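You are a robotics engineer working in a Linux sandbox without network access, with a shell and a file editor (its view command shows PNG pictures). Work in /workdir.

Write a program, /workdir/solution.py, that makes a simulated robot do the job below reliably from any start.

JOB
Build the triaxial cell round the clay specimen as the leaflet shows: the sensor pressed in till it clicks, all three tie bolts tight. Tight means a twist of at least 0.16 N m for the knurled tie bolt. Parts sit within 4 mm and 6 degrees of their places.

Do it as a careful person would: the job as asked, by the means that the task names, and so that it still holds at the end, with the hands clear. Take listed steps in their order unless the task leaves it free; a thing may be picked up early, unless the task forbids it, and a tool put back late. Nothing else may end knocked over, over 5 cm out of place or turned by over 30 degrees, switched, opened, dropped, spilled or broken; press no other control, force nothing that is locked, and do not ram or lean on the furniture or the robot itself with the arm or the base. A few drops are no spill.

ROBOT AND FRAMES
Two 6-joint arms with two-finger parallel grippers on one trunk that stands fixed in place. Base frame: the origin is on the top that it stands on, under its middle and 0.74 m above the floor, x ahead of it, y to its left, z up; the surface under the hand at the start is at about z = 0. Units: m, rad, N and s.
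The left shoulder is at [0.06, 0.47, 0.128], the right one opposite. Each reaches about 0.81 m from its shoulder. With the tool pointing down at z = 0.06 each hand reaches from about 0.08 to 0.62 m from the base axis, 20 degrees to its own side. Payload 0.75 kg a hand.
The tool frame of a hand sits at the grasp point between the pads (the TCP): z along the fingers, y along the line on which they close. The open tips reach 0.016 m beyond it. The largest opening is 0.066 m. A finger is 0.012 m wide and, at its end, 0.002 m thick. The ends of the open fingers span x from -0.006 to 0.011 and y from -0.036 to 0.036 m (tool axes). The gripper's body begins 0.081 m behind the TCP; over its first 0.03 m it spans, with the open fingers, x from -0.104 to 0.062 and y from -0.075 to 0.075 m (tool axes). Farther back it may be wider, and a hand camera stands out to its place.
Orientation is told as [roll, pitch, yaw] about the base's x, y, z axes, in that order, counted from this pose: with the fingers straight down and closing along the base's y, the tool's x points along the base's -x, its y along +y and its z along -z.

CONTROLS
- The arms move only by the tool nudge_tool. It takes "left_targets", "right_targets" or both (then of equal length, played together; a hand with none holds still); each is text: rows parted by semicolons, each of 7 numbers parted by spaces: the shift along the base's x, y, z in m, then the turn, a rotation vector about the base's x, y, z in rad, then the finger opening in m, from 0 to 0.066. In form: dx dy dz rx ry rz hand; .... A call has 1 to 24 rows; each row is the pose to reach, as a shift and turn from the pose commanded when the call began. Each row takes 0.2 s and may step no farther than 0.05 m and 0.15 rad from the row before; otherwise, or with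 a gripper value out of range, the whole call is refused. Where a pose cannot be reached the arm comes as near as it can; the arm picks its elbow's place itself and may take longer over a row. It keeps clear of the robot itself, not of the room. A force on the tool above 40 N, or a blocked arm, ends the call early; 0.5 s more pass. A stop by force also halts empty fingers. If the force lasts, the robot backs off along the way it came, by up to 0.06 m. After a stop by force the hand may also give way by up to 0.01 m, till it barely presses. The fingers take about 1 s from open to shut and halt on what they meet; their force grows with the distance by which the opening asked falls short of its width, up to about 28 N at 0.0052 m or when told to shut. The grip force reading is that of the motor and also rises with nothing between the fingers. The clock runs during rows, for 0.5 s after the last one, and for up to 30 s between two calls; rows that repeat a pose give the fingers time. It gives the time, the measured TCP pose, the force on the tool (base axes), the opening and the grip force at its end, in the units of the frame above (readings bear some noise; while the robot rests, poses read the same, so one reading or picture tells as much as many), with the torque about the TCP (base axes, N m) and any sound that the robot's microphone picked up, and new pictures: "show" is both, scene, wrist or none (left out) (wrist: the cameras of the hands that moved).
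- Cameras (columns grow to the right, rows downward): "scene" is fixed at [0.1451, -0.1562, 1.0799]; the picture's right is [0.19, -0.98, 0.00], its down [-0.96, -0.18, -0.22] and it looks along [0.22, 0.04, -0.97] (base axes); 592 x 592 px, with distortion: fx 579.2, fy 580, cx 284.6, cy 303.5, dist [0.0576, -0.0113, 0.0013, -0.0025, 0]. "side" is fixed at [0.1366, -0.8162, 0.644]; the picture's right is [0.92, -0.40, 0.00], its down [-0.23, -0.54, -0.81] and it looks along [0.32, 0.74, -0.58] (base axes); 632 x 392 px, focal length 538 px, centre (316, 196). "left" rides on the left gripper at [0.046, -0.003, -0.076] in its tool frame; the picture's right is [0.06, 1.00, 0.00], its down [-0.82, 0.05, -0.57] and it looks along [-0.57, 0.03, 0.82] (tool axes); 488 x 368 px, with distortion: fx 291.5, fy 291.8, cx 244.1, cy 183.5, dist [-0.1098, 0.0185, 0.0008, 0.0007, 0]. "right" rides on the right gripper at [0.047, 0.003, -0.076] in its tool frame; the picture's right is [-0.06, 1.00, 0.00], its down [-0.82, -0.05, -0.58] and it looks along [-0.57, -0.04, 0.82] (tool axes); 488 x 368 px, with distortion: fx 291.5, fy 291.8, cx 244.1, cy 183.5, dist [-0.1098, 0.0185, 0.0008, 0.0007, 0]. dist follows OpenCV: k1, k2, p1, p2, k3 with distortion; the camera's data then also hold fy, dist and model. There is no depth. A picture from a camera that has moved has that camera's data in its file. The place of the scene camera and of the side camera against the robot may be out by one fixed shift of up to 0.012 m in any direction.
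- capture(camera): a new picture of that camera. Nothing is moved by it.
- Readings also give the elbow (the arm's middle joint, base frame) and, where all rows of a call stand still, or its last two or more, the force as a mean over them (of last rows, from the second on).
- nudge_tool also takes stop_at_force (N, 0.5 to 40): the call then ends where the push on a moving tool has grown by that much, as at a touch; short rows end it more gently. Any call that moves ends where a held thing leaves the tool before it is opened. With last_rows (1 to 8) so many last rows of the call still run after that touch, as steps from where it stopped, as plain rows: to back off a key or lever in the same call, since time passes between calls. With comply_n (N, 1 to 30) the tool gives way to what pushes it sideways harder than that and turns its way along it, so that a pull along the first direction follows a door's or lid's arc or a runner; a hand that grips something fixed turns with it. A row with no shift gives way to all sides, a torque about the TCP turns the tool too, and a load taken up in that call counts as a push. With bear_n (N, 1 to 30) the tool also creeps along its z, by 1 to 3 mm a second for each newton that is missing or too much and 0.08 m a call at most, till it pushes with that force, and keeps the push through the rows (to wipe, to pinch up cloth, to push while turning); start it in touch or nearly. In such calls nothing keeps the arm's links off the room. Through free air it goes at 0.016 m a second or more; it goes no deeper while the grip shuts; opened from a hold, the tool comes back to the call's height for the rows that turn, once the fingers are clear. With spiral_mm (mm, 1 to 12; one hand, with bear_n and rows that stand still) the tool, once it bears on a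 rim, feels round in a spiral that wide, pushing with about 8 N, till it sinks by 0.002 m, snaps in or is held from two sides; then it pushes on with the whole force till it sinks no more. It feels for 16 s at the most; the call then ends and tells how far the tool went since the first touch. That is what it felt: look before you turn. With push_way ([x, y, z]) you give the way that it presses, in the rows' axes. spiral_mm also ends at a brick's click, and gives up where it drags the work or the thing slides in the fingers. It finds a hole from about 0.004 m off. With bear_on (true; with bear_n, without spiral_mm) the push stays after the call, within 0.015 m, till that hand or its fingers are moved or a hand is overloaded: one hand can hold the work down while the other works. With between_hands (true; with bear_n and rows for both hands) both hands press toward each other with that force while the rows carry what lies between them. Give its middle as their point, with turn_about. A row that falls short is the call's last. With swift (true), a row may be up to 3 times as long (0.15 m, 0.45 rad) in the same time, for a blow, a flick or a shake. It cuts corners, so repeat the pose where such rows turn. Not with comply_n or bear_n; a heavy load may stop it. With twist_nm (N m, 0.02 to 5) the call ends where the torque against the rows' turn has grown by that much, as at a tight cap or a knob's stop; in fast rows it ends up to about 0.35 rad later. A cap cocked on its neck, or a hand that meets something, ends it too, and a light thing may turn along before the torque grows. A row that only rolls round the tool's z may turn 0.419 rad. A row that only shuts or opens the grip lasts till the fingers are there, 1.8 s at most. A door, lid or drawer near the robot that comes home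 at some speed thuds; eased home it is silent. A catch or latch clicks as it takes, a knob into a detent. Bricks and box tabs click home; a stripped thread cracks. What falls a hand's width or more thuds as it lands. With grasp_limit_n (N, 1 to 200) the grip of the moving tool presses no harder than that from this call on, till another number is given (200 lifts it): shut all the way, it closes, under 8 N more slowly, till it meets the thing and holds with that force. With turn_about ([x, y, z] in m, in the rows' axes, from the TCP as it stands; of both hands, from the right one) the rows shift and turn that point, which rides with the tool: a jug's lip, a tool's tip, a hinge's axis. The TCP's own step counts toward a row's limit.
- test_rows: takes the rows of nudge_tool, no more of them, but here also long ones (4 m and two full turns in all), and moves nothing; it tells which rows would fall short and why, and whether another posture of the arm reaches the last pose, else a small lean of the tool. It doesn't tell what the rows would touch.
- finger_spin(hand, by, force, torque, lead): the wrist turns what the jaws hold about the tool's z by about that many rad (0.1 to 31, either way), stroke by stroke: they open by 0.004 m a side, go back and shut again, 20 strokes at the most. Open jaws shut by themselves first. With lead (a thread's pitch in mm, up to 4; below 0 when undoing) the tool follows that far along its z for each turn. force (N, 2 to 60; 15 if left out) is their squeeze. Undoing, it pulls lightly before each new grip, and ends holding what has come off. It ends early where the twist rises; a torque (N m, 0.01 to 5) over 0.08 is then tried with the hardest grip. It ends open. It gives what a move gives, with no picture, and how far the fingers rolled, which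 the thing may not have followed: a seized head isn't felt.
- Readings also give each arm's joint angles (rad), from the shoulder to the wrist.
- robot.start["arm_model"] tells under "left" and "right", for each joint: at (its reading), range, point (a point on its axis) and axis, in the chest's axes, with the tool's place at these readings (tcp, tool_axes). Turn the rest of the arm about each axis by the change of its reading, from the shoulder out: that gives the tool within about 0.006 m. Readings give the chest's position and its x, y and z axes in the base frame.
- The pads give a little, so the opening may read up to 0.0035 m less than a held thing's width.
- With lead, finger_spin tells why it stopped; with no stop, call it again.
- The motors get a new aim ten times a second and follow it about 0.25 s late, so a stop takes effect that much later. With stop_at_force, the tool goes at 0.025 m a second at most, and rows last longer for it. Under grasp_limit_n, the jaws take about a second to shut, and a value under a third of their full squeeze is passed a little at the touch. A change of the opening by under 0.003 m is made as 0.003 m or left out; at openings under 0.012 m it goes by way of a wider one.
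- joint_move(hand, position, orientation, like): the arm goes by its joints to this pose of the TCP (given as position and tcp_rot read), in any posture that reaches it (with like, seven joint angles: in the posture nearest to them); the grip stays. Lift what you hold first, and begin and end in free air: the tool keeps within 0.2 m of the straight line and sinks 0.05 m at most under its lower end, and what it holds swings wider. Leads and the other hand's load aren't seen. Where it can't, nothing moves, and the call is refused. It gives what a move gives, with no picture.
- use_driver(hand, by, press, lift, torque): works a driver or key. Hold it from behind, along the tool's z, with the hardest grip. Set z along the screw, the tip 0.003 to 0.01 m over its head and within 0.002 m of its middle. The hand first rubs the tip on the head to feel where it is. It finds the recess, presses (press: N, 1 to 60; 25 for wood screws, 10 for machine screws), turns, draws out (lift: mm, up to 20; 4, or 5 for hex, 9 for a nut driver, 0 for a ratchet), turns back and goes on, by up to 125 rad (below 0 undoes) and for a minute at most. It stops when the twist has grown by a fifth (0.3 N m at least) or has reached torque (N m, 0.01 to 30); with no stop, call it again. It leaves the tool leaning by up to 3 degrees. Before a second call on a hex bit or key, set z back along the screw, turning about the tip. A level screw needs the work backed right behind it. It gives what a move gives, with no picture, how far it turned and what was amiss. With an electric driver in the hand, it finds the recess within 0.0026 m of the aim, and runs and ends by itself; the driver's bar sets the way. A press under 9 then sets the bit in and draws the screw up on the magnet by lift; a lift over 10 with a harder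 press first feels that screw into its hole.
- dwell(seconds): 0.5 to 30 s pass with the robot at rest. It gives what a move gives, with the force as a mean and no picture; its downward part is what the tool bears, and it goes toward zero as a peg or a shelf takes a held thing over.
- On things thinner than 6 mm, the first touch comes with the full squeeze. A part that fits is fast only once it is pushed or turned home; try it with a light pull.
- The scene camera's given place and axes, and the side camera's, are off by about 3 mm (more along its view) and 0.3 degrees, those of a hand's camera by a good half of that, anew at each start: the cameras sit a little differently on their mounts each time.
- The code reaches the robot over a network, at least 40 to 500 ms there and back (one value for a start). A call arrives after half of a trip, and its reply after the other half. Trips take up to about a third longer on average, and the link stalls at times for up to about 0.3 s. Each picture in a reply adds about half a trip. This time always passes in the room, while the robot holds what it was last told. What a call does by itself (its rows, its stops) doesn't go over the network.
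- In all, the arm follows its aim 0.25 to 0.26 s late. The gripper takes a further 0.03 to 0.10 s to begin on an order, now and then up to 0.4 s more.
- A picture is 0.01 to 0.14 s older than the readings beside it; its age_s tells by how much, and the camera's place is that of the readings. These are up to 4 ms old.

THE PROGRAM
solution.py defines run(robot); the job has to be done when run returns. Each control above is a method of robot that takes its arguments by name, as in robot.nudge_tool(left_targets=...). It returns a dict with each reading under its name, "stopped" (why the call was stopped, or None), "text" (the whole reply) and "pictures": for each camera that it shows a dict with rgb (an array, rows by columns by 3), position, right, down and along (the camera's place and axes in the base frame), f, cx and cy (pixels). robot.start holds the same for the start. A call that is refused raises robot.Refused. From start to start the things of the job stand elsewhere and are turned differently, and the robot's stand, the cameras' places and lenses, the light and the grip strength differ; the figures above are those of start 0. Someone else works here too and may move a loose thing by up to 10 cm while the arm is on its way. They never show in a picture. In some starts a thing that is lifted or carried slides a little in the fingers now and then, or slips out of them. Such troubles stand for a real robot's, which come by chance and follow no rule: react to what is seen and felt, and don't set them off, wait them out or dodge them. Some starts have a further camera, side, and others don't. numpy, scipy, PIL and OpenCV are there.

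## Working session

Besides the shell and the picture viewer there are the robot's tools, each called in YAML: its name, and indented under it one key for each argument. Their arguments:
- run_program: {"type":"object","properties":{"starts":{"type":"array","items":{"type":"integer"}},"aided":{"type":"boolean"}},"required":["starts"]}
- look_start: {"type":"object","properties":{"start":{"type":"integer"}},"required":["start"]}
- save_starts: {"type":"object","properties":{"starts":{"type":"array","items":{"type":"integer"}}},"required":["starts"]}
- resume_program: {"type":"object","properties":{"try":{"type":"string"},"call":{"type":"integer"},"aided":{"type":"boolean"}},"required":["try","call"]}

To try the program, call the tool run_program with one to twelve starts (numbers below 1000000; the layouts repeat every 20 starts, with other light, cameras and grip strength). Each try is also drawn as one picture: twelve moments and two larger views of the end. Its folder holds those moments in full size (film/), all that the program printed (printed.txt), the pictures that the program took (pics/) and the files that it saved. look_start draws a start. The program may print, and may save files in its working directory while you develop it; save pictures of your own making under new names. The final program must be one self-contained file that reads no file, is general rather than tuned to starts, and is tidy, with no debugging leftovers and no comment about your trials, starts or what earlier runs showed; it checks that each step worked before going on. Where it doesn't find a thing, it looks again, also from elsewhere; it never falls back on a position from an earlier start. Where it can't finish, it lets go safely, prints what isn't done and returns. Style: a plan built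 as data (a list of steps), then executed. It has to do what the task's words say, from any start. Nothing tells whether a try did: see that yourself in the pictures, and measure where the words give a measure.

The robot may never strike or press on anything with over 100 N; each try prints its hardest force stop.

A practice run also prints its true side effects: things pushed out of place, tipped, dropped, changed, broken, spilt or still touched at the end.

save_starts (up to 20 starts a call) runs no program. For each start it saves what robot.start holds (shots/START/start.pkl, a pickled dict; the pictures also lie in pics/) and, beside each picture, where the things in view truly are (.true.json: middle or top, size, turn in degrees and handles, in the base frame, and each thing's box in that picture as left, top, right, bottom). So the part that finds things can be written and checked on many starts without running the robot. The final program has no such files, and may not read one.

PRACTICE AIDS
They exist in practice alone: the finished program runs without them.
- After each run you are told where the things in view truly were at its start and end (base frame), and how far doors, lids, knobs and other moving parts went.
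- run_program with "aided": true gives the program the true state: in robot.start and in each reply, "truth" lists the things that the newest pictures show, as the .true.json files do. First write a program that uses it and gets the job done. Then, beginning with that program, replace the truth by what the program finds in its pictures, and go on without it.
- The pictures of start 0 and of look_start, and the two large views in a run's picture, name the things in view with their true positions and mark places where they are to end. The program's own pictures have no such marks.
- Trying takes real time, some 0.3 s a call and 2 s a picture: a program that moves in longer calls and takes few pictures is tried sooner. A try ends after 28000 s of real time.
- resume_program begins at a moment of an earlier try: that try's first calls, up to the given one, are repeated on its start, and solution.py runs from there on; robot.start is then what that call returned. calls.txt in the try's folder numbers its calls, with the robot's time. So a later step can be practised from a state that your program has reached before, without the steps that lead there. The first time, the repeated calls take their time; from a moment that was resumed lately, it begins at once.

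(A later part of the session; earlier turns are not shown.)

run_program:
  starts: [520,522,523,524,529,532,535,539]

```text
start 520: the program ran to its end; ended at 954 s after 587 calls; force stops 1, the hardest at 40 N; side effects: none; picture: runs/032_start520/film.png
truly, at the start (base frame, m): triaxial cell base middle [0.457, -0.101, 0.021], turned 176.0 degrees; porous stone middle [0.239, -0.092, 0.004], turned 119.0 degrees; clay specimen middle [0.32, 0.24, 0.035], turned -28.0 degrees; porous stone middle [0.295, -0.016, 0.004], turned 157.0 degrees; loading cap middle [0.247, 0.26, 0.008], turned 69.0 degrees; clear tube middle [0.404, 0.082, 0.066], turned -60.0 degrees; head plate middle [0.485, 0.267, 0.018], turned -127.0 degrees; loading ram middle [0.209, -0.146, 0.038], turned -76.0 degrees; pressure sensor middle [0.192, -0.293, 0.012], turned 92.0 degrees; knurled tie bolt middle [0.494, -0.294, 0.095], turned -96.0 degrees; knurled tie bolt middle [0.486, -0.374, 0.095], turned -96.0 degrees; knurled tie bolt middle [0.477, -0.453, 0.095], turned -96.0 degrees; bolt rack middle [0.444, -0.37, 0.024], turned -96.0 degrees
truly, at the end (base frame, m): triaxial cell base middle [0.457, -0.101, 0.021], turned 176.0 degrees; porous stone middle [0.456, -0.127, 0.046], turned -46.0 degrees; clay specimen middle [0.457, -0.127, 0.085], turned -82.0 degrees; porous stone middle [0.455, -0.128, 0.124], turned 104.0 degrees; loading cap middle [0.455, -0.128, 0.136], turned 114.0 degrees; clear tube middle [0.455, -0.128, 0.09], turned 101.0 degrees; head plate middle [0.455, -0.128, 0.168], turned 175.0 degrees; loading ram middle [0.455, -0.127, 0.181], turned -30.0 degrees; pressure sensor middle [0.463, -0.018, 0.054], turned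 120.0 degrees; knurled tie bolt middle [0.451, -0.174, 0.117], turned 159.0 degrees; knurled tie bolt middle [0.496, -0.108, 0.117], turned -105.0 degrees; knurled tie bolt middle [0.417, -0.102, 0.117], turned -140.0 degrees; bolt rack middle [0.444, -0.37, 0.024], turned -96.0 degrees
LAY tube [360.  90.   0.] heading 0
find again tube 291
LAY ram [ 210. -150.    0.] heading 268
find again ram 540
calls 45 81 125 173 224 262 330 372 416 460 512 513 514 515 587

start 522: the program ran to its end; ended at 1052 s after 558 calls; force stops 0; side effects: none; picture: runs/032_start522/film.png
truly, at the start (base frame, m): triaxial cell base middle [0.414, -0.072, 0.021], turned -78.0 degrees; porous stone middle [0.149, -0.066, 0.004], turned -172.0 degrees; clay specimen middle [0.239, -0.109, 0.035], turned 3.0 degrees; porous stone middle [0.216, -0.043, 0.004], turned -22.0 degrees; loading cap middle [0.195, 0.157, 0.008], turned -55.0 degrees; clear tube middle [0.49, 0.122, 0.066], turned -17.0 degrees; head plate middle [0.526, 0.261, 0.018], turned 19.0 degrees; loading ram middle [0.587, -0.403, 0.038], turned 66.0 degrees; pressure sensor middle [0.18, -0.259, 0.012], turned 114.0 degrees; knurled tie bolt middle [0.444, -0.305, 0.095], turned -89.0 degrees; knurled tie bolt middle [0.446, -0.385, 0.095], turned -89.0 degrees; knurled tie bolt middle [0.448, -0.465, 0.095], turned -89.0 degrees; bolt rack middle [0.404, -0.386, 0.024], turned -89.0 degrees; leaflet middle [0.682, -0.096, 0.133], turned -89.0 degrees
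truly, at the end (base frame, m): triaxial cell base middle [0.414, -0.072, 0.021], turned -78.0 degrees; porous stone middle [0.441, -0.065, 0.046], turned -150.0 degrees; clay specimen middle [0.441, -0.066, 0.085], turned -15.0 degrees; porous stone middle [0.441, -0.066, 0.124], turned -40.0 degrees; loading cap middle [0.441, -0.067, 0.136], turned -123.0 degrees; clear tube middle [0.44, -0.066, 0.09], turned -36.0 degrees; head plate middle [0.441, -0.066, 0.168], turned 42.0 degrees; loading ram middle [0.44, -0.066, 0.181], turned 69.0 degrees; pressure sensor middle [0.333, -0.089, 0.054], turned 167.0 degrees; knurled tie bolt middle [0.485, -0.057, 0.117], turned -105.0 degrees; knurled tie bolt middle [0.409, -0.032, 0.117], turned -95.0 degrees; knurled tie bolt middle [0.426, -0.11, 0.117], turned -150.0 degrees; bolt rack middle [0.404, -0.386, 0.024], turned -89.0 degrees
stack cap: the cap is not where it was
find again cap 186
LAY tube [390. 150.   0.] heading 328
find again tube 261
LAY ram [ 210. -300.    0.] heading 268
find again ram 502
fit ram: the ram is not where it was
find again ram 515
calls 46 79 112 148 178 235 305 337 380 427 473 474 475 476 558

start 523: the program ran to its end; ended at 1116 s after 553 calls; force stops 0; side effects: none; picture: runs/032_start523/film.png
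truly, at the start (base frame, m): triaxial cell base middle [0.361, -0.094, 0.021], turned -96.0 degrees; porous stone middle [0.125, 0.011, 0.004], turned 102.0 degrees; clay specimen middle [0.469, 0.079, 0.035], turned -65.0 degrees; porous stone middle [0.178, 0.347, 0.004], turned 44.0 degrees; loading cap middle [0.359, 0.069, 0.008], turned -138.0 degrees; clear tube middle [0.53, 0.184, 0.066], turned -60.0 degrees; head plate middle [0.297, 0.236, 0.018], turned -96.0 degrees; loading ram middle [0.276, -0.418, 0.038], turned -173.0 degrees; pressure sensor middle [0.51, -0.481, 0.012], turned 110.0 degrees; knurled tie bolt middle [0.455, -0.257, 0.095], turned -91.0 degrees; knurled tie bolt middle [0.453, -0.337, 0.095], turned -91.0 degrees; knurled tie bolt middle [0.452, -0.417, 0.095], turned -91.0 degrees; bolt rack middle [0.412, -0.336, 0.024], turned -91.0 degrees; leaflet middle [0.61, -0.223, 0.133], turned -93.0 degrees
truly, at the end (base frame, m): triaxial cell base middle [0.361, -0.094, 0.021], turned -96.0 degrees; porous stone middle [0.388, -0.096, 0.046], turned 106.0 degrees; clay specimen middle [0.387, -0.098, 0.085], turned -120.0 degrees; porous stone middle [0.388, -0.096, 0.124], turned 138.0 degrees; loading cap middle [0.388, -0.097, 0.136], turned 157.0 degrees; clear tube middle [0.388, -0.096, 0.09], turned -55.0 degrees; head plate middle [0.388, -0.097, 0.168], turned 144.0 degrees; loading ram middle [0.388, -0.097, 0.181], turned 179.0 degrees; pressure sensor middle [0.278, -0.085, 0.054], turned 69.0 degrees; knurled tie bolt middle [0.433, -0.101, 0.117], turned 167.0 degrees; knurled tie bolt middle [0.369, -0.055, 0.117], turned -137.0 degrees; knurled tie bolt middle [0.36, -0.134, 0.117], turned -163.0 degrees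; bolt rack middle [0.412, -0.336, 0.024], turned -91.0 degrees
LAY clay [480.  90.   0.] heading 179
find again clay 173
LAY ram [ 210. -300.    0.] heading 89
find again ram 509
calls 50 119 148 210 241 272 317 349 391 436 484 485 486 487 553

start 524: the program ran to its end; ended at 1124 s after 567 calls; force stops 1, the hardest at 40 N; side effects: none; picture: runs/032_start524/film.png
truly, at the start (base frame, m): triaxial cell base middle [0.333, -0.1, 0.021], turned -90.0 degrees; porous stone middle [0.485, -0.045, 0.004], turned 171.0 degrees; clay specimen middle [0.487, 0.211, 0.035], turned -140.0 degrees; porous stone middle [0.111, -0.004, 0.004], turned 155.0 degrees; loading cap middle [0.219, 0.071, 0.008], turned 123.0 degrees; clear tube middle [0.294, 0.083, 0.066], turned 171.0 degrees; head plate middle [0.251, 0.27, 0.018], turned -73.0 degrees; loading ram middle [0.489, -0.138, 0.038], turned -169.0 degrees; pressure sensor middle [0.171, -0.155, 0.012], turned 163.0 degrees; knurled tie bolt middle [0.361, -0.317, 0.095], turned -103.0 degrees; knurled tie bolt middle [0.343, -0.395, 0.095], turned -103.0 degrees; knurled tie bolt middle [0.324, -0.473, 0.095], turned -103.0 degrees; bolt rack middle [0.302, -0.386, 0.024], turned -103.0 degrees; leaflet middle [0.654, -0.075, 0.133], turned -92.0 degrees
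truly, at the end (base frame, m): triaxial cell base middle [0.333, -0.1, 0.021], turned -90.0 degrees; porous stone middle [0.364, -0.096, 0.124], turned 141.0 degrees; clay specimen middle [0.362, -0.098, 0.085], turned 170.0 degrees; porous stone middle [0.36, -0.099, 0.046], turned 165.0 degrees; loading cap middle [0.36, -0.1, 0.136], turned 72.0 degrees; clear tube middle [0.36, -0.1, 0.09], turned 45.0 degrees; head plate middle [0.36, -0.1, 0.168], turned 30.0 degrees; loading ram middle [0.36, -0.1, 0.181], turned 175.0 degrees; pressure sensor middle [0.25, -0.1, 0.054], turned 109.0 degrees; knurled tie bolt middle [0.406, -0.1, 0.117], turned 150.0 degrees; knurled tie bolt middle [0.337, -0.06, 0.117], turned 158.0 degrees; knurled tie bolt middle [0.337, -0.14, 0.117], turned -32.0 degrees; bolt rack middle [0.302, -0.386, 0.024], turned -103.0 degrees
LAY tube [240.  90.   0.] heading 238
find again tube 268
LAY ram [ 510. -390.    0.] heading 238
find again ram 523
calls 46 81 111 144 189 240 313 345 397 451 496 497 498 499 567

start 529: the program ran to its end; ended at 979 s after 556 calls; force stops 0; side effects: none; picture: runs/032_start529/film.png
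truly, at the start (base frame, m): triaxial cell base middle [0.364, -0.094, 0.021], turned -91.0 degrees; porous stone middle [0.311, 0.065, 0.004], turned 17.0 degrees; clay specimen middle [0.116, 0.197, 0.035], turned -50.0 degrees; porous stone middle [0.118, 0.054, 0.004], turned -173.0 degrees; loading cap middle [0.126, -0.022, 0.008], turned -54.0 degrees; clear tube middle [0.347, 0.214, 0.066], turned 32.0 degrees; head plate middle [0.233, 0.336, 0.018], turned -178.0 degrees; loading ram middle [0.519, -0.289, 0.038], turned 34.0 degrees; pressure sensor middle [0.236, -0.344, 0.012], turned 110.0 degrees; knurled tie bolt middle [0.441, -0.26, 0.095], turned -90.0 degrees; knurled tie bolt middle [0.441, -0.34, 0.095], turned -90.0 degrees; knurled tie bolt middle [0.441, -0.42, 0.095], turned -90.0 degrees; leaflet middle [0.623, -0.012, 0.133], turned -91.0 degrees; bolt rack middle [0.4, -0.34, 0.024], turned -90.0 degrees
truly, at the end (base frame, m): triaxial cell base middle [0.364, -0.094, 0.021], turned -91.0 degrees; porous stone middle [0.392, -0.094, 0.124], turned -14.0 degrees; clay specimen middle [0.39, -0.094, 0.085], turned -71.0 degrees; porous stone middle [0.391, -0.094, 0.046], turned 166.0 degrees; loading cap middle [0.392, -0.093, 0.136], turned -155.0 degrees; clear tube middle [0.391, -0.095, 0.09], turned -56.0 degrees; head plate middle [0.39, -0.095, 0.168], turned -91.0 degrees; loading ram middle [0.39, -0.095, 0.181], turned 24.0 degrees; pressure sensor middle [0.281, -0.092, 0.054], turned 115.0 degrees; knurled tie bolt middle [0.437, -0.095, 0.117], turned -125.0 degrees; knurled tie bolt middle [0.368, -0.054, 0.117], turned 173.0 degrees; knurled tie bolt middle [0.367, -0.134, 0.117], turned -165.0 degrees; bolt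 rack middle [0.4, -0.34, 0.024], turned -90.0 degrees
LAY tube [360. 210.   0.] heading 328
find again tube 246
LAY ram [ 210. -270.    0.] heading 179
find again ram 514
calls 48 81 114 154 190 221 292 323 385 438 483 484 485 486 556

start 532: the program ran to its end; ended at 1190 s after 581 calls; force stops 0; side effects: none; picture: runs/032_start532/film.png
truly, at the start (base frame, m): triaxial cell base middle [0.312, -0.081, 0.021], turned -88.0 degrees; porous stone middle [0.233, 0.087, 0.004], turned 79.0 degrees; clay specimen middle [0.497, -0.101, 0.035], turned 126.0 degrees; porous stone middle [0.219, 0.254, 0.004], turned -115.0 degrees; loading cap middle [0.128, -0.013, 0.008], turned 69.0 degrees; clear tube middle [0.416, 0.109, 0.066], turned -69.0 degrees; head plate middle [0.49, 0.245, 0.018], turned 120.0 degrees; loading ram middle [0.337, -0.459, 0.046], turned -45.0 degrees; pressure sensor middle [0.506, -0.219, 0.012], turned 59.0 degrees; knurled tie bolt middle [0.431, -0.289, 0.095], turned -97.0 degrees; knurled tie bolt middle [0.422, -0.369, 0.095], turned -97.0 degrees; knurled tie bolt middle [0.412, -0.449, 0.095], turned -97.0 degrees; bolt rack middle [0.381, -0.364, 0.024], turned -97.0 degrees
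truly, at the end (base frame, m): triaxial cell base middle [0.311, -0.081, 0.021], turned -88.0 degrees; porous stone middle [0.338, -0.079, 0.124], turned 62.0 degrees; clay specimen middle [0.338, -0.08, 0.085], turned 139.0 degrees; porous stone middle [0.339, -0.08, 0.046], turned -69.0 degrees; loading cap middle [0.338, -0.08, 0.136], turned 11.0 degrees; clear tube middle [0.338, -0.081, 0.09], turned -107.0 degrees; head plate middle [0.337, -0.08, 0.168], turned 32.0 degrees; loading ram middle [0.337, -0.081, 0.181], turned -115.0 degrees; pressure sensor middle [0.228, -0.085, 0.054], turned 92.0 degrees; knurled tie bolt middle [0.384, -0.078, 0.117], turned 168.0 degrees; knurled tie bolt middle [0.313, -0.041, 0.117], turned -175.0 degrees; knurled tie bolt middle [0.261, -0.236, 0.009], turned -20.0 degrees; bolt rack middle [0.381, -0.364, 0.024], turned -97.0 degrees
LAY bolt 2 [ 180. -270.    0.] heading 298
find again bolt 2 359
start bolt 3: the bolt 3 cannot be held true to its seat
start bolt 3: the bolt 3 is already fast in its seat
find again bolt 3 478
LAY ram [ 180. -270.    0.] heading 298
LAY trouble the ram has left the hand
find again ram 515
fit ram: the ram is not where it was
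find again ram 531
calls 49 88 119 149 182 212 254 286 332 436 493 494 495 496 581

start 535: the program ran to its end; ended at 911 s after 540 calls; force stops 0; side effects: none; picture: runs/032_start535/film.png
truly, at the start (base frame, m): triaxial cell base middle [0.201, -0.012, 0.021], turned -82.0 degrees; porous stone middle [0.356, -0.074, 0.004], turned -177.0 degrees; clay specimen middle [0.391, 0.254, 0.035], turned -67.0 degrees; porous stone middle [0.335, 0.4, 0.004], turned -77.0 degrees; loading cap middle [0.427, 0.318, 0.008], turned 151.0 degrees; clear tube middle [0.474, -0.128, 0.066], turned 138.0 degrees; head plate middle [0.495, 0.11, 0.018], turned 165.0 degrees; loading ram middle [0.549, -0.123, 0.038], turned 3.0 degrees; pressure sensor middle [0.351, -0.26, 0.012], turned -124.0 degrees; knurled tie bolt middle [0.506, -0.246, 0.095], turned -90.0 degrees; knurled tie bolt middle [0.505, -0.326, 0.095], turned -90.0 degrees; knurled tie bolt middle [0.505, -0.406, 0.095], turned -90.0 degrees
truly, at the end (base frame, m): triaxial cell base middle [0.201, -0.012, 0.021], turned -82.0 degrees; porous stone middle [0.227, -0.009, 0.046], turned -136.0 degrees; clay specimen middle [0.228, -0.008, 0.085], turned -109.0 degrees; porous stone middle [0.227, -0.009, 0.124], turned -109.0 degrees; loading cap middle [0.228, -0.009, 0.136], turned 79.0 degrees; clear tube middle [0.227, -0.008, 0.09], turned -173.0 degrees; head plate middle [0.228, -0.009, 0.168], turned 158.0 degrees; loading ram middle [0.228, -0.008, 0.181], turned 43.0 degrees; pressure sensor middle [0.119, -0.023, 0.054], turned -155.0 degrees; knurled tie bolt middle [0.273, -0.003, 0.117], turned 177.0 degrees; knurled tie bolt middle [0.199, 0.028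, 0.117], turned -57.0 degrees; knurled tie bolt middle [0.21, -0.051, 0.117], turned -156.0 degrees
stack stone 2: the stone 2 is not where it was
find again stone 2 169
LAY bolt 2 [ 270. -330.    0.] heading 119
find again bolt 2 372
LAY ram [480. -90.   0.] heading 298
find again ram 497
calls 45 86 118 161 214 243 275 306 348 422 465 466 467 468 540

start 539: the program ran to its end; ended at 1064 s after 610 calls; force stops 0; side effects: none; picture: runs/032_start539/film.png
truly, at the start (base frame, m): triaxial cell base middle [0.424, -0.047, 0.021], turned -95.0 degrees; porous stone middle [0.519, 0.346, 0.004], turned 26.0 degrees; clay specimen middle [0.593, 0.217, 0.035], turned -129.0 degrees; porous stone middle [0.351, 0.337, 0.004], turned 100.0 degrees; loading cap middle [0.295, 0.142, 0.008], turned 128.0 degrees; clear tube middle [0.17, 0.215, 0.066], turned 36.0 degrees; head plate middle [0.45, 0.221, 0.018], turned 9.0 degrees; loading ram middle [0.238, -0.312, 0.038], turned 61.0 degrees; pressure sensor middle [0.412, -0.288, 0.02], turned 64.0 degrees; knurled tie bolt middle [0.515, -0.232, 0.095], turned -92.0 degrees; knurled tie bolt middle [0.513, -0.313, 0.095], turned -92.0 degrees; knurled tie bolt middle [0.511, -0.393, 0.095], turned -92.0 degrees; bolt rack middle [0.472, -0.311, 0.024], turned -92.0 degrees; leaflet middle [0.671, -0.118, 0.133], turned -87.0 degrees
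truly, at the end (base frame, m): triaxial cell base middle [0.424, -0.047, 0.021], turned -94.0 degrees; porous stone middle [0.451, -0.05, 0.124], turned 31.0 degrees; clay specimen middle [0.45, -0.049, 0.085], turned -154.0 degrees; porous stone middle [0.45, -0.049, 0.046], turned 26.0 degrees; loading cap middle [0.45, -0.048, 0.136], turned 134.0 degrees; clear tube middle [0.45, -0.049, 0.09], turned 31.0 degrees; head plate middle [0.45, -0.05, 0.168], turned 26.0 degrees; loading ram middle [0.45, -0.05, 0.181], turned 12.0 degrees; pressure sensor middle [0.341, -0.041, 0.054], turned -18.0 degrees; knurled tie bolt middle [0.496, -0.052, 0.117], turned -102.0 degrees; knurled tie bolt middle [0.43, -0.008, 0.117], turned -94.0 degrees; knurled tie bolt middle [0.424, -0.087, 0.117], turned -141.0 degrees
press in sensor: the sensor is not where it was
find again sensor 86
LAY tube [180. 210.   0.] heading 89
find again tube 278
fit tube: the tube is not where it was
find again tube 290
fit tube: the tube cannot be held true to its seat
LAY ram [ 240. -300.    0.] heading 209
find again ram 569
calls 48 123 154 186 219 252 371 404 450 498 540 541 542 543 610
```

```bash
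cd /workdir && ls && wc -l src/* && cat src/h_job.py
```

```text
arm.pkl
ba.pkl
ba.py
build.py
core.py
dev.txt
dk
dl
dv.py
ed1.py
ed10.py
ed11.py
ed12.py
ed2.py
ed3.py
ed4.py
ed5.py
ed6.py
ed7.py
ed8.py
ed9.py
fit_fric.py
fit_q.py
kin.py
mk
mont.py
old
pics
plot.py
rp.py
runs
shapefit.py
shots
sim.py
solution.py
src
start0
sub.py
t.py
t10.py
t11.py
t12.py
t13.py
t14.py
t15.py
t16.py
t17.py
t18.py
t19.py
t2.py
t20.py
t21.py
t22.py
t23.py
t24.py
t25.py
t26.py
t27.py
t28.py
t29.py
t3.py
t30.py
t31.py
t32.py
t33.py
t34.py
t35.py
t36.py
t4.py
t5.py
t6.py
t7.py
t8.py
t9.py
t_b.py
t_e.py
t_f.py
t_fric.py
t_h.py
t_hand.py
t_k.py
t_k2.py
t_k3.py
t_m.py
t_p.py
t_r.py
t_s.py
t_s2.py
t_tr.py
t_x.py
tails
truth.py
v
vis0.py
   168 src/a_geometry.py
   207 src/b_shapes.py
   257 src/c_view.py
   151 src/d_world.py
   225 src/e_eyes.py
   249 src/f_planner.py
   180 src/g_arms.py
   553 src/h_job.py
  1990 total


# ---------------------------------------------------------------- the plan

# The seat is given in the frame of what the part is on; the approach lists the offsets through which it comes in.
Step = namedtuple('Step', 'work part on seat approach')


def plan():
    """The steps of the leaflet. All three bolts are started before the first is made tight."""
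    def step(work, part, seat, approach=(), on='base'):
        return Step(work, part, on, shift(seat * MM), np.reshape(approach, (-1, 3)) * MM)

    bolts = [(f'bolt {k + 1}', insert, level(bearing(insert))) for k, insert in enumerate(INSERTS)]
    return [step('press in', 'sensor', PORT + 18 * Z, [26 * Z, 17 * Z]),
            step('stack', 'stone 1', PEDESTAL_TOP * Z, [18 * Z, 8 * Z]),
            step('stack', 'clay', 50 * Z, [18 * Z, 8 * Z]),
            step('stack', 'stone 2', 120 * Z, [18 * Z, 8 * Z]),
            step('stack', 'cap', 128 * Z, [18 * Z, 8 * Z]),
            step('fit', 'tube', GASKET_TOP * Z, [134 * Z, 60 * Z, 13 * Z]),
            step('fit', 'head', 150 * Z, [22 * Z, 13 * Z]),
            *[step('start', bolt, insert - 4 * Z, [out * outward + 11 * Z for out in (24, 17, 8, 0)])
              for bolt, insert, outward in bolts],
            *[step('tighten', bolt, insert - 10 * Z) for bolt, insert, _ in bolts],
            step('fit', 'ram', -6 * Z, [60 * Z, 49 * Z], on='head')]


# ---------------------------------------------------------------- getting about and searching

# Where each hand looks at first: the point (mirrored for the right hand), the heading and the tilt in degrees.
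SWEEP = [('base', 0, 10), ('base', 50, -10), ('base', -50, 0), ((0.48, 0.12), 0, 0), ((0.52, 0.38), 20, 0),
         ((0.28, 0.42), 80, -15), ((0.16, 0.24), -70, -15), ((0.15, 0.05), -20, -10)]
SURVEY_HEIGHT = 0.23


class Rover:
    """Takes the arms about the table, and keeps track of where the parts are."""

    def __init__(self, robot):
        self.world = World(robot.start)
        self.arms, self.planner = Arms(robot, self.world), Planner(self.world)
        self.eyes = Eyes(self.world, self.arms)

    def travel(self, hand, route):
        stopped = self.arms.drive(hand, route)
        if stopped:
            raise Trouble(f'the {hand} arm was stopped on its way: {stopped}')

    def park(self, hand):
        goal = from_polar(hand, [0.6 * np.sign(SHOULDER[hand][1]), 0.24, 0.3, 0, 0, 0])
        if gap(self.world.tool(hand), goal)[0] > 0.02:
            self.go(hand, goal, may_park=False)

    def go(self, hand, goal, may_park=True):
        """Goes to a frame by a clear way. If there is none the other arm leaves, and a narrower way will do."""
        try:
            route = self.planner.route(hand, goal)
        except Trouble:
            if may_park:
                self.park(OTHER[hand])
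                return self.go(hand, goal, may_park=False)
            route = self.planner.route(hand, goal, 0.4 * WAY_MARGIN)
        self.travel(hand, route)

    def make_room(self, hand, tools):
        """Sends the other arm away if this one would come near it at these frames."""
        (centres, radii), (others, sizes) = self.planner.balls(hand, tools), self.planner.balls(OTHER[hand])
        if (cdist(centres, others) - radii[:, None] - sizes).min() < ARM_MARGIN + WAY_MARGIN:
            self.park(OTHER[hand])

    def lend_eye(self, hand, target, tools):
        """Has the other hand watch a point from the side. Gives the cameras to use.

        It keeps clear of these frames of the working arm, and of that arm's way back from the last one.
        """
        helper, planner = OTHER[hand], self.planner
        tools = np.vstack([tools[-1] @ shift(np.outer([-1, -0.5], STAND_OFF * Z)), tools])
        busy = planner.balls(hand, np.vstack([tools, self.world.tool(hand)[None]]))
        options = planner.viewpoints(helper, target, (0.15, 0.19, 0.24, 0.3, 0.37))
        sights = (options @ self.world.value[helper, 'lens'])[:, :3, 3] - target
        own = (tools[-1] @ self.world.value[hand, 'lens'])[:3, 3] - target
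        alike = (sights @ own / norm(sights, axis=1) / norm(own)) ** 2
        rays = target + np.linspace(0.2, 1, 9)[:, None, None] * sights
        room = (cdist(rays.reshape(-1, 3), busy[0]) - busy[1]).min(1).reshape(9, len(sights))
        screened = (room.min(0) < 12 * MM) + 0.7 * (self.world.solids().distance(rays).min(0) < 5 * MM)
        far_from_now = joint_length(self.world.angles_for(helper, options) - self.world.angles[helper])
        costs = (5 * norm(sights, axis=1) + 1.5 * alike + 2 * screened + 0.7 * far_from_now
                 + 1.5 * np.abs(sights[:, 2] / norm(sights, axis=1) - 0.5))
        with suppress(Trouble):
            self.travel(helper, planner.route(helper, planner.first_clear(helper, options, costs, busy)))
            return [hand, helper]
        self.make_room(hand, tools)
        return [hand]

    def look_at(self, hand, target, heading, tilt, distances=(0.3, 0.36, 0.42)):
        """A picture of a point from high up, as nearly with that heading and tilt as can be; None if out of reach."""
        tools = self.planner.viewpoints(hand, target, distances, SURVEY_HEIGHT)
        _, _, height, headings, tilts, _ = to_polar(hand, tools).T
        costs = np.abs(headings - np.radians(heading)) + 2 * np.abs(tilts - np.radians(tilt)) + 4 * height
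        with suppress(Trouble):
            self.go(hand, self.planner.first_clear(hand, tools, costs, None))
            return self.eyes.look(hand)

    def find(self, name, views, ways, hints=()):
        """Finds a part in pictures; with the rack come the bolts that stand in it."""
        if self.eyes.find(name, views, ways, hints) and name == 'rack':
            for k, socket in enumerate(BOLT_SOCKETS):
                pose = self.world.pose('rack') @ shift(np.r_[socket, RACK_TOP] * MM)
                self.world.add(f'bolt {k + 1}', BOLT, pose, spread([4, 4, 0.3], [5, 5, 0]))
                for view in self.eyes.recall(views):
                    self.eyes.track(view, f'bolt {k + 1}')

    def search(self, name, views, ways, hints=()):
        """Looks for a part from one place after another, first round the hints, till a close look bears a find out."""
        places = list(table_grid(0.2, (0.13, -0.45), (0.6, 0.4)))
        if hints:
            near = hints[0][:3, 3] * (X + Y)
            places = [near, near] + sorted(places, key=lambda place: norm(place - near))
        for attempt, place in enumerate(places):
            if name not in self.world.shape:
                self.find(name, views, ways, hints if attempt < 4 else ())
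            found = name in self.world.shape
            place = carry(self.world.pose(name), SHAPES[name].spots[0].point)[0] if found else place
            hand = min(HANDS, key=lambda hand: norm(place - SHOULDER[hand]))
            view = self.look_at(hand, place, (0, 60, -60)[attempt % 3], -10, (0.24, 0.3, 0.36))
            if view:
                views.append(view)
                if found and self.eyes.evidence(view, name, self.world.pose(name))[0] > 0.05:
                    return
            self.world.forget(name)
        raise Trouble(f'the {name} is nowhere to be seen')

    def survey(self):
        """Finds all parts, and learns the errors of both arms from what their cameras show."""
        world = self.world
        for hand in HANDS:
            self.arms.anchor(hand)
            self.park(hand)
        views = [self.eyes.view('scene')]
        wanted = ['leaflet'] + [name for name in SHAPES if name != 'leaflet' and SHAPES[name] is not BOLT]
        for name in wanted:
            if name not in FAINT:
                self.find(name, views, [name == 'sensor'])
        if 'base' not in world.shape:
            self.search('base', views, [False])
        for hand in HANDS:
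            side = np.sign(SHOULDER[hand][1])
            for point, heading, tilt in SWEEP:
                target = world.pose('base')[:3, 3] if point == 'base' else np.array([point[0], side * point[1], 0.02])
                views += filter(None, [self.look_at(hand, target, side * heading, tilt)])
        for name in wanted:
            if name not in world.shape:
                self.find(name, views, [name == 'sensor'])
        for name in wanted[1:]:
            votes = [self.eyes.evidence(view, name, world.pose(name))[0]
                     for view in self.eyes.recall(views) if name in world.shape]
            if sum(votes) < 0.8 and not (name == 'rack' and votes):
                self.search(name, views, [name == 'sensor'])

    def find_again(self, name, hints=()):
        """For a part that is not where it was thought to be."""
        hints = [self.world.pose(name), *hints]
        self.world.forget(name)
        ways = [False, True] if name.split()[0] in LONG_PARTS else [False]
        self.search(name, [self.eyes.look('scene')], ways, hints)
        self.world.loosen(name, resting_spread(self.world.pose(name), 2.5, 40))

    def check_table(self):
        """Finds those loose parts again that have gone missing from the pictures."""
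        self.eyes.look('scene')
        for name in SHAPES:
            loose = name not in SCENERY and not self.world.holder[name]
            if loose and (name not in self.world.shape or self.eyes.missed[name] > 2):
                self.find_again(name)


# ---------------------------------------------------------------- the job

ATTEMPTS = 6
# How far past its seat a part is aimed, and how far aside and above it may then seem to be. A seat that centres the
# part allows more; a part of the stack is only just set down, so as not to drag those below it.
Landing = namedtuple('Landing', 'beyond aside proud')
LANDINGS = {work: Landing(*np.array(millimetres) * MM) for work, millimetres in {
    'stack': (-0.5, 1.3, 1.7), 'fit': (1.5, 5, 1.2), 'press in': (1.5, 3.5, 4), 'start': (1.5, 5, 1.5),
    'put down': (1.5, 5, 2)}.items()}
TABLE_APPROACH = np.outer([LIFT, LIFT - 4 * MM], Z)
THREAD_LEAD = 1 * MM / (2 * np.pi)
FREE_TURN, FULL_TURN, MOST_TURN = 34, 40, 62       # rad; a started bolt has about six turns to go
START_TURN, SHORT_STROKE, PROOF_TURN = 2.5, 0.75, 3.5


class Job(Rover):
    """Carries the steps out. Seats are passed on as functions, since each picture refines them."""

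    def __init__(self, robot):
        super().__init__(robot)
        self.busy, self.width = None, 0        # the hand that is round a part, and the part's width there
        self.origin = {}                       # where each part was taken from
        self.fast = set()                      # the parts that no longer come out of their seats
        self.turned = Counter()                # how far each bolt has been turned
        self.works = {'stack': self.stand, 'fit': self.stand, 'press in': self.press_in,
                      'start': self.start, 'tighten': self.tighten}

    # ---- taking and letting go

    def holds(self):
        return abs(self.world.opening[self.busy] - self.width) < 4 * MM

    def see(self, name, cameras):
        """Looks with these cameras; says whether one of them shows the part."""
        return any([self.eyes.look(camera).seen[name] for camera in cameras])

    def see_held(self, name, cameras, moved=CREEP):
        """Measures how a part sits in the hand."""
        if not self.holds():
            raise Trouble(f'the {name} has left the hand')
        self.world.loosen(name, moved, self.world.pads(name))
        self.see(name, cameras)

    def is_fast(self, name):
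        """Whether a held part is fast in its seat: the sensor once it has clicked, a bolt if it stays at a light pull."""
        world, arms, hand = self.world, self.arms, self.busy
        if SHAPES[name] is SENSOR and ('snap' in arms.heard or 'click' in arms.heard):
            self.fast.add(name)
        if SHAPES[name] is BOLT:
            before = world.tool(hand)
            arms.line(hand, shift(7 * MM * Z) @ before, 0.003, free=False)
            if self.holds() and (world.tool(hand) - before)[2, 3] < 3.5 * MM:
                self.fast.add(name)
                arms.line(hand, before, 0.003, free=False)
        return name in self.fast

    def reach_for(self, name, choice):
        """Brings the open fingers round a part, looking on the way."""
        world, arms, hand, shape = self.world, self.arms, choice.hand, SHAPES[name]
        above_part = axis_ends(shape)[1, 2] - shape.grip.height + 14 * MM

        def backed_off(distance):
            return world.pose(name) @ choice.grasp @ shift(-distance * Z)

        self.make_room(hand, np.array([backed_off(0), backed_off(STAND_OFF), shift(LIFT * Z) @ backed_off(0)]))
        self.planner.tried[hand].append(backed_off(0))
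        arms.jaws[hand] = choice.opening
        self.go(hand, backed_off(STAND_OFF))
        self.busy, self.width, expected = hand, choice.width, world.pose(name)
        for distance, then in ((STAND_OFF, above_part), (above_part, 0), (0, None)):
            if self.eyes.look(hand).seen[name] is False or gap(expected, world.pose(name))[0] > 12 * MM:
                raise Trouble(f'the {name} is not where it was')
            if distance < STAND_OFF:
                arms.settle(hand, backed_off(distance), 1.2 * MM, free=distance > 0)
            if then is not None and arms.line(hand, backed_off(then), free=then > 0):
                raise Trouble(f'the hand was stopped on its way to the {name}')

    def shut(self, name):
        self.arms.grip(self.busy, 0, grasp_limit_n=SHAPES[name].grip.squeeze)
        if not self.holds():
            raise Trouble(f'the fingers have missed the {name}')

    def take(self, step, choice):
        name, hand = step.part, choice.hand
        self.reach_for(name, choice)
        self.shut(name)
        if name not in self.origin or not self.is_near_seat(step):
            self.origin[name] = self.world.pose(name)
        self.world.grasp(name, hand)
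        if self.is_near_seat(step):
            self.back_out(step)
        else:
            self.arms.line(hand, shift(LIFT * Z) @ self.world.tool(hand), free=False)
        self.see_held(name, [hand], GIVE)

    def withdraw(self):
        """Draws the open hand back along its fingers, as far as the arm gets."""
        hand, self.busy = self.busy, None
        tools = self.world.tool(hand) @ shift(-np.linspace(0, STAND_OFF, 15)[:, None] * Z)
        self.arms.line(hand, tools[np.cumprod(self.planner.ease(hand, tools[1:]) > -0.02).sum()])
        self.arms.jaws[hand] = WIDE_OPEN

    def let_go(self, name):
        self.world.hand_over(name, None)
        self.arms.grip(self.busy, release_opening(SHAPES[name]))
        self.world.loosen(name, spread(0.7, [12, 12, 5]))
        self.world.loosen('base', SHOVE / 3)
        self.withdraw()

    # ---- bringing a part to a seat

    def seat(self, step):
        """Where a part is to go. A bolt comes in lined up with its slot in the head plate."""
        seat = self.world.pose(step.on) @ step.seat
        if step.work == 'start':
            way = min(carry(inv(seat) @ self.world.pose('head'), SLOTS * MM), key=lambda way: norm(way[:2]))
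            seat = seat @ exp6(np.r_[0 * Z, np.cross(Z, way / norm(way))])
        return seat

    def approach(self, step):
        return step.approach @ self.world.pose(step.on)[:3, :3].T

    def misses(self, name, pose):
        """How far the lower and the upper end of a part are from where a pose has them."""
        ends = axis_ends(SHAPES[name])
        return carry(self.world.pose(name), ends) - carry(pose, ends)

    def is_near_seat(self, step):
        ways = np.vstack([self.approach(step), 0 * Z])
        return norm(self.misses(step.part, self.seat(step))[0] - ways, axis=1).min() < 40 * MM

    def tool_for(self, name, pose):
        return pose @ inv(self.world.value[name])

    def hover(self, name, seat, way, cameras, within=1.2 * MM):
        """Holds a part at an offset from its seat, correcting by what the cameras show."""
        for _ in range(3):
            ends = carry(self.world.value[name], axis_ends(SHAPES[name]))
            self.arms.settle(self.busy, self.tool_for(name, shift(way) @ seat()), within, ends)
            self.see_held(name, cameras)
            miss = stray(self.misses(name, shift(way) @ seat()))
            if miss < 1.2 * within:
                return
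        if miss > 3.5 * MM:
            raise Trouble(f'the {name} cannot be held true to its seat')

    def bring(self, name, seat, approach, turning=0):
        """Carries a held part through the offsets of its approach. Gives the cameras that watch it there."""
        arc = self.planner.swing(self.busy, name, seat(), inv(self.world.value[name]), turning)
        tools = self.tool_for(name, np.vstack([shift(approach) @ seat(), seat() @ sweep(arc)]))
        cameras = self.lend_eye(self.busy, seat()[:3, 3] + approach[0, 2] / 2.5 * Z, tools)
        above = shift(12 * MM * Z) @ tools[0]
        self.go(self.busy, above if self.planner.ease(self.busy, above) > 0.02 else tools[0])
        self.see_held(name, cameras)
        for k, way in enumerate(approach):
            if self.eyes.missed['base'] > 2:
                raise Trouble('the base is not where it was')
            self.hover(name, seat, way, cameras, (1.2 if k else 2.5) * MM)
        return cameras

    def lower(self, name, seat, hover, cameras, work):
        """Lowers a part till it stands on its seat. If it lands beside it, it is lifted and aimed against that miss."""
        (beyond, aside, proud), aim = LANDINGS[work], np.zeros(3)
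        for attempt in range(8):
            above = self.misses(name, seat())[:, 2].min()
            for height in [*np.arange(above - 14 * MM, 4 * MM, -14 * MM), -beyond]:
                self.arms.line(self.busy, self.tool_for(name, shift(aim + height * Z) @ seat()), 0.005, free=False)
                if self.misses(name, seat())[:, 2].min() > height + 6 * MM:
                    break
            self.see_held(name, cameras)
            misses, eased_by = self.misses(name, seat()), 0.15 * MM * attempt
            above, twisted = misses[:, 2].min(), abs(log6(inv(seat()) @ self.world.pose(name))[5])
            centred = norm(misses[0, :2]) < aside + eased_by and twisted * BOLT_CIRCLE < 1.4 + eased_by / MM
            if centred and above < proud + 0.3 * beyond:
                return
            if centred and above < proud + 4 * MM and beyond < 4 * MM:
                beyond = min(beyond + above - proud / 2, 5 * MM)
                continue
            if self.is_fast(name):
                return
            rise = hover[2] - self.misses(name, seat())[:, 2].min()
            self.arms.line(self.busy, shift(rise * Z) @ self.world.tool(self.busy), free=False)
            aim -= np.clip(misses[0] * (X + Y), -3 * MM, 3 * MM) / (attempt + 2.5)
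            self.hover(name, seat, aim + hover, cameras)
            beyond = LANDINGS[work].beyond
        raise Trouble(f'the {name} does not go down on its seat')

    def back_out(self, step):
        """Takes a held part back through the offsets of its approach."""
        if self.is_fast(step.part):
            self.let_go(step.part)
            raise Trouble(f'the {step.part} is already fast in its seat')
        ways = np.vstack([self.approach(step), 0 * Z])
        now = self.misses(step.part, self.seat(step))[0]
        start = self.world.tool(self.busy)
        nearest = norm(ways - now, axis=1).argmin()
        for way in ways[:min(nearest + 1, len(ways) - 1)][::-1]:
            self.arms.line(self.busy, shift(way - ways[nearest] + (ways[nearest] - now) * Z) @ start, 0.007, free=False)

    def put_down(self, name, spot):
        """Sets a held part down away from the cell."""
        cameras = self.bring(name, lambda: spot, TABLE_APPROACH)
        self.lower(name, lambda: spot, TABLE_APPROACH[-1], cameras, 'put down')
        self.let_go(name)
        self.see(name, cameras)

    def fetch(self, step, turning=0):
        """Takes a part, by way of the table if no one grasp will do, and holds it over its seat."""
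        name, planner, world = step.part, self.planner, self.world
        task = self.seat(step), self.approach(step), turning
        for stopovers in range(2 * (not world.in_hand(name))):
            endings = planner.endings(name, world.pose(name), *task)
            choice = planner.choose(name, world.pose(name), endings)
            if choice.cost < np.inf:
                self.take(step, choice)
                break
            if stopovers:
                raise Trouble(f'no hand can bring the {name} to its place')
            choice, spot = planner.stopover(name, endings)
            self.take(step, choice)
            self.put_down(name, spot)
        turned = planner.best_turn(name, *task)

        def seat():
            return self.seat(step) @ turned

        return seat, self.bring(name, seat, *task[1:])

    # ---- the kinds of work

    def stand(self, step):
        name = step.part
        seat, cameras = self.fetch(step)
        self.lower(name, seat, step.approach[-1], cameras, step.work)
        self.let_go(name)
        if not self.see(name, cameras):
            raise Trouble(f'the {name} is not to be seen on its seat')
        if norm(self.misses(name, seat())[0]) > 2.7 * MM or gap(seat(), self.world.pose(name))[1] > 0.07:
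            raise Trouble(f'the {name} does not sit true')
        self.world.hand_over(name, 'base')

    def press_in(self, step):
        """Presses the sensor into its port, harder each time, till it clicks."""
        name, forces = step.part, [15, 19, 23]
        if name not in self.fast:
            seat, cameras = self.fetch(step)
            self.lower(name, seat, step.approach[-1], cameras, step.work)
            while not self.is_fast(name):
                if not forces:
                    raise Trouble(f'the {name} has not clicked')
                self.arms.push(self.busy, -forces.pop(0) * Z, self.world.pose(name)[:3, 3])
                self.world.loosen('base', SHOVE)
                self.see_held(name, cameras, GIVE)
            self.let_go(name)
            self.see(name, cameras)
        self.world.hand_over(name, 'base')

    def pin(self, step):
        """A bolt whose thread has caught stands on the axis of its insert."""
        world = self.world
        height = (inv(world.pose('base')) @ world.pose(step.part))[2, 3]
        world.add(step.part, BOLT, shift(step.seat[:3, 3] * (X + Y) + height * Z), spread([0.3, 0.3, 2], [2, 2, 0]), 'base')
        world.loosen('base', SHOVE)
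        world.loosen('head', spread([0.5, 0.5, 0.1], [2, 2, 15]))

    def start(self, step):
        """Puts a bolt in and turns it till its thread has caught, which a light pull tells."""
        name, world, arms = step.part, self.world, self.arms
        if name in self.fast:
            return self.pin(step)
        seat, cameras = self.fetch(step, START_TURN)
        hand = self.busy
        for _ in range(3):
            self.lower(name, seat, step.approach[-1], cameras, step.work)
            axis, grasp = seat(), inv(seat()) @ world.tool(hand)
            angle = self.planner.swing(hand, name, axis, grasp, START_TURN)
            arms.circle(hand, shift(-2 * MM * Z) @ axis, grasp, -angle, free=False)
            caught = self.is_fast(name)
            if caught:
                self.pin(step)
                arms.grip(hand, release_opening(BOLT))
            arms.circle(hand, shift(3 * MM * Z) @ axis, rigid(turn(Z, -angle)) @ grasp, angle, free=caught)
            if caught:
                self.withdraw()
                if self.see(name, cameras):
                    return
                self.fast.remove(name)
                raise Trouble(f'the {name} does not stand in its insert')
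            self.see_held(name, cameras)
        raise Trouble(f'the thread of the {name} does not catch')

    def stroke(self, name, grasp, angle):
        """Grips a bolt, turns it, lets go and swings back. Gives the angle that the hand went through."""
        world, arms, hand = self.world, self.arms, self.busy
        arms.settle(hand, world.pose(name) @ grasp, 1.2 * MM)
        self.shut(name)
        axis = world.pose(name)
        arms.circle(hand, axis, grasp, -angle, free=False)
        strayed = norm((world.tool(hand) @ inv(grasp) - axis)[:2, 3])
        arms.grip(hand, release_opening(BOLT))
        made = angle / 2 - wrap(bearing((inv(axis) @ world.tool(hand))[:3, 1]) - bearing(grasp[:3, 1]) + angle / 2)
        arms.circle(hand, axis, rigid(turn(Z, -made)) @ grasp, made, 0.021)
        world.loosen(name, spread([0, 0, 0.2 + 0.15 * made], 0))
        world.loosen('base', SHOVE * max(1, strayed / (2 * MM)))
        return made

    def tighten(self, step):
        """Runs a bolt down in long strokes and ends with short ones, since long slipping would drag the base.

        It is tight once it is down and sinks no more: the fingers then slip, which takes about twice the twist asked.
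        """
        name, world, history = step.part, self.world, []
        self.pin(step)
        choice, arc = self.planner.choose_for_turning(name, self.seat(step))
        tools = world.pose(name) @ sweep(arc) @ choice.grasp
        cameras = self.lend_eye(choice.hand, carry(world.pose(name), BOLT.grip.floor * Z)[0], tools)
        self.reach_for(name, choice)
        while self.turned[name] < MOST_TURN:
            angle = min(arc, max(FREE_TURN - self.turned[name], SHORT_STROKE))
            made = self.stroke(name, choice.grasp, angle)
            self.turned[name] += made
            if made < 0.15 or not self.see(name, cameras):
                raise Trouble(f'the {name} cannot be followed on its way down')
            height = self.misses(name, self.seat(step))[0, 2]
            history.append((self.turned[name], height))
            earlier = [before for turned, before in history if turned < self.turned[name] - PROOF_TURN]
            at_rest = earlier and earlier[-1] - height < 0.4 * THREAD_LEAD * PROOF_TURN
            if at_rest and self.turned[name] > FULL_TURN and height < 4 * MM:
                return self.withdraw()
        raise Trouble(f'the {name} does not get tight')

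    # ---- trying again

    def recover(self, step, put_back):
        """After trouble, gets the hand clear. A part that is still held is backed out, and put back if asked."""
        name, world, hand = step.part, self.world, self.busy
        if world.in_hand(name) and self.holds():
            if self.is_near_seat(step):
                self.back_out(step)
            if put_back:
                self.put_down(name, self.origin[name])
            return
        if world.in_hand(name):
            world.add(name, SHAPES[name], shift(world.pose(name)[:3, 3] * (X + Y)), SHOVE)
        if hand:
            self.arms.grip(hand, release_opening(SHAPES[name]))
            self.withdraw()
        if step.work != 'tighten':
            self.find_again(name, [self.origin.get(name, world.pose(name)), self.seat(step)])

    def carry_out(self, step):
        """Says whether the step could be done. If not, the hands end empty."""
        for attempt in range(ATTEMPTS):
            try:
                if attempt:
                    self.recover(step, put_back=attempt % 2 == 0)
                self.check_table()
                self.works[step.work](step)
                return True
            except Trouble as trouble:
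                print(f'{step.work} {step.part}: {trouble}')
        with suppress(Trouble):
            self.recover(step, put_back=True)
        return False


def run(robot):
    job, steps = Job(robot), plan()
    try:
        job.survey()
        while steps and job.carry_out(steps[0]):
            steps.pop(0)
        for hand in HANDS:
            job.park(hand)
    except Trouble as trouble:
        print(trouble)
    print('Not done: ' + ', '.join(f'{step.work} {step.part}' for step in steps) if steps else 'The cell is built.')
```

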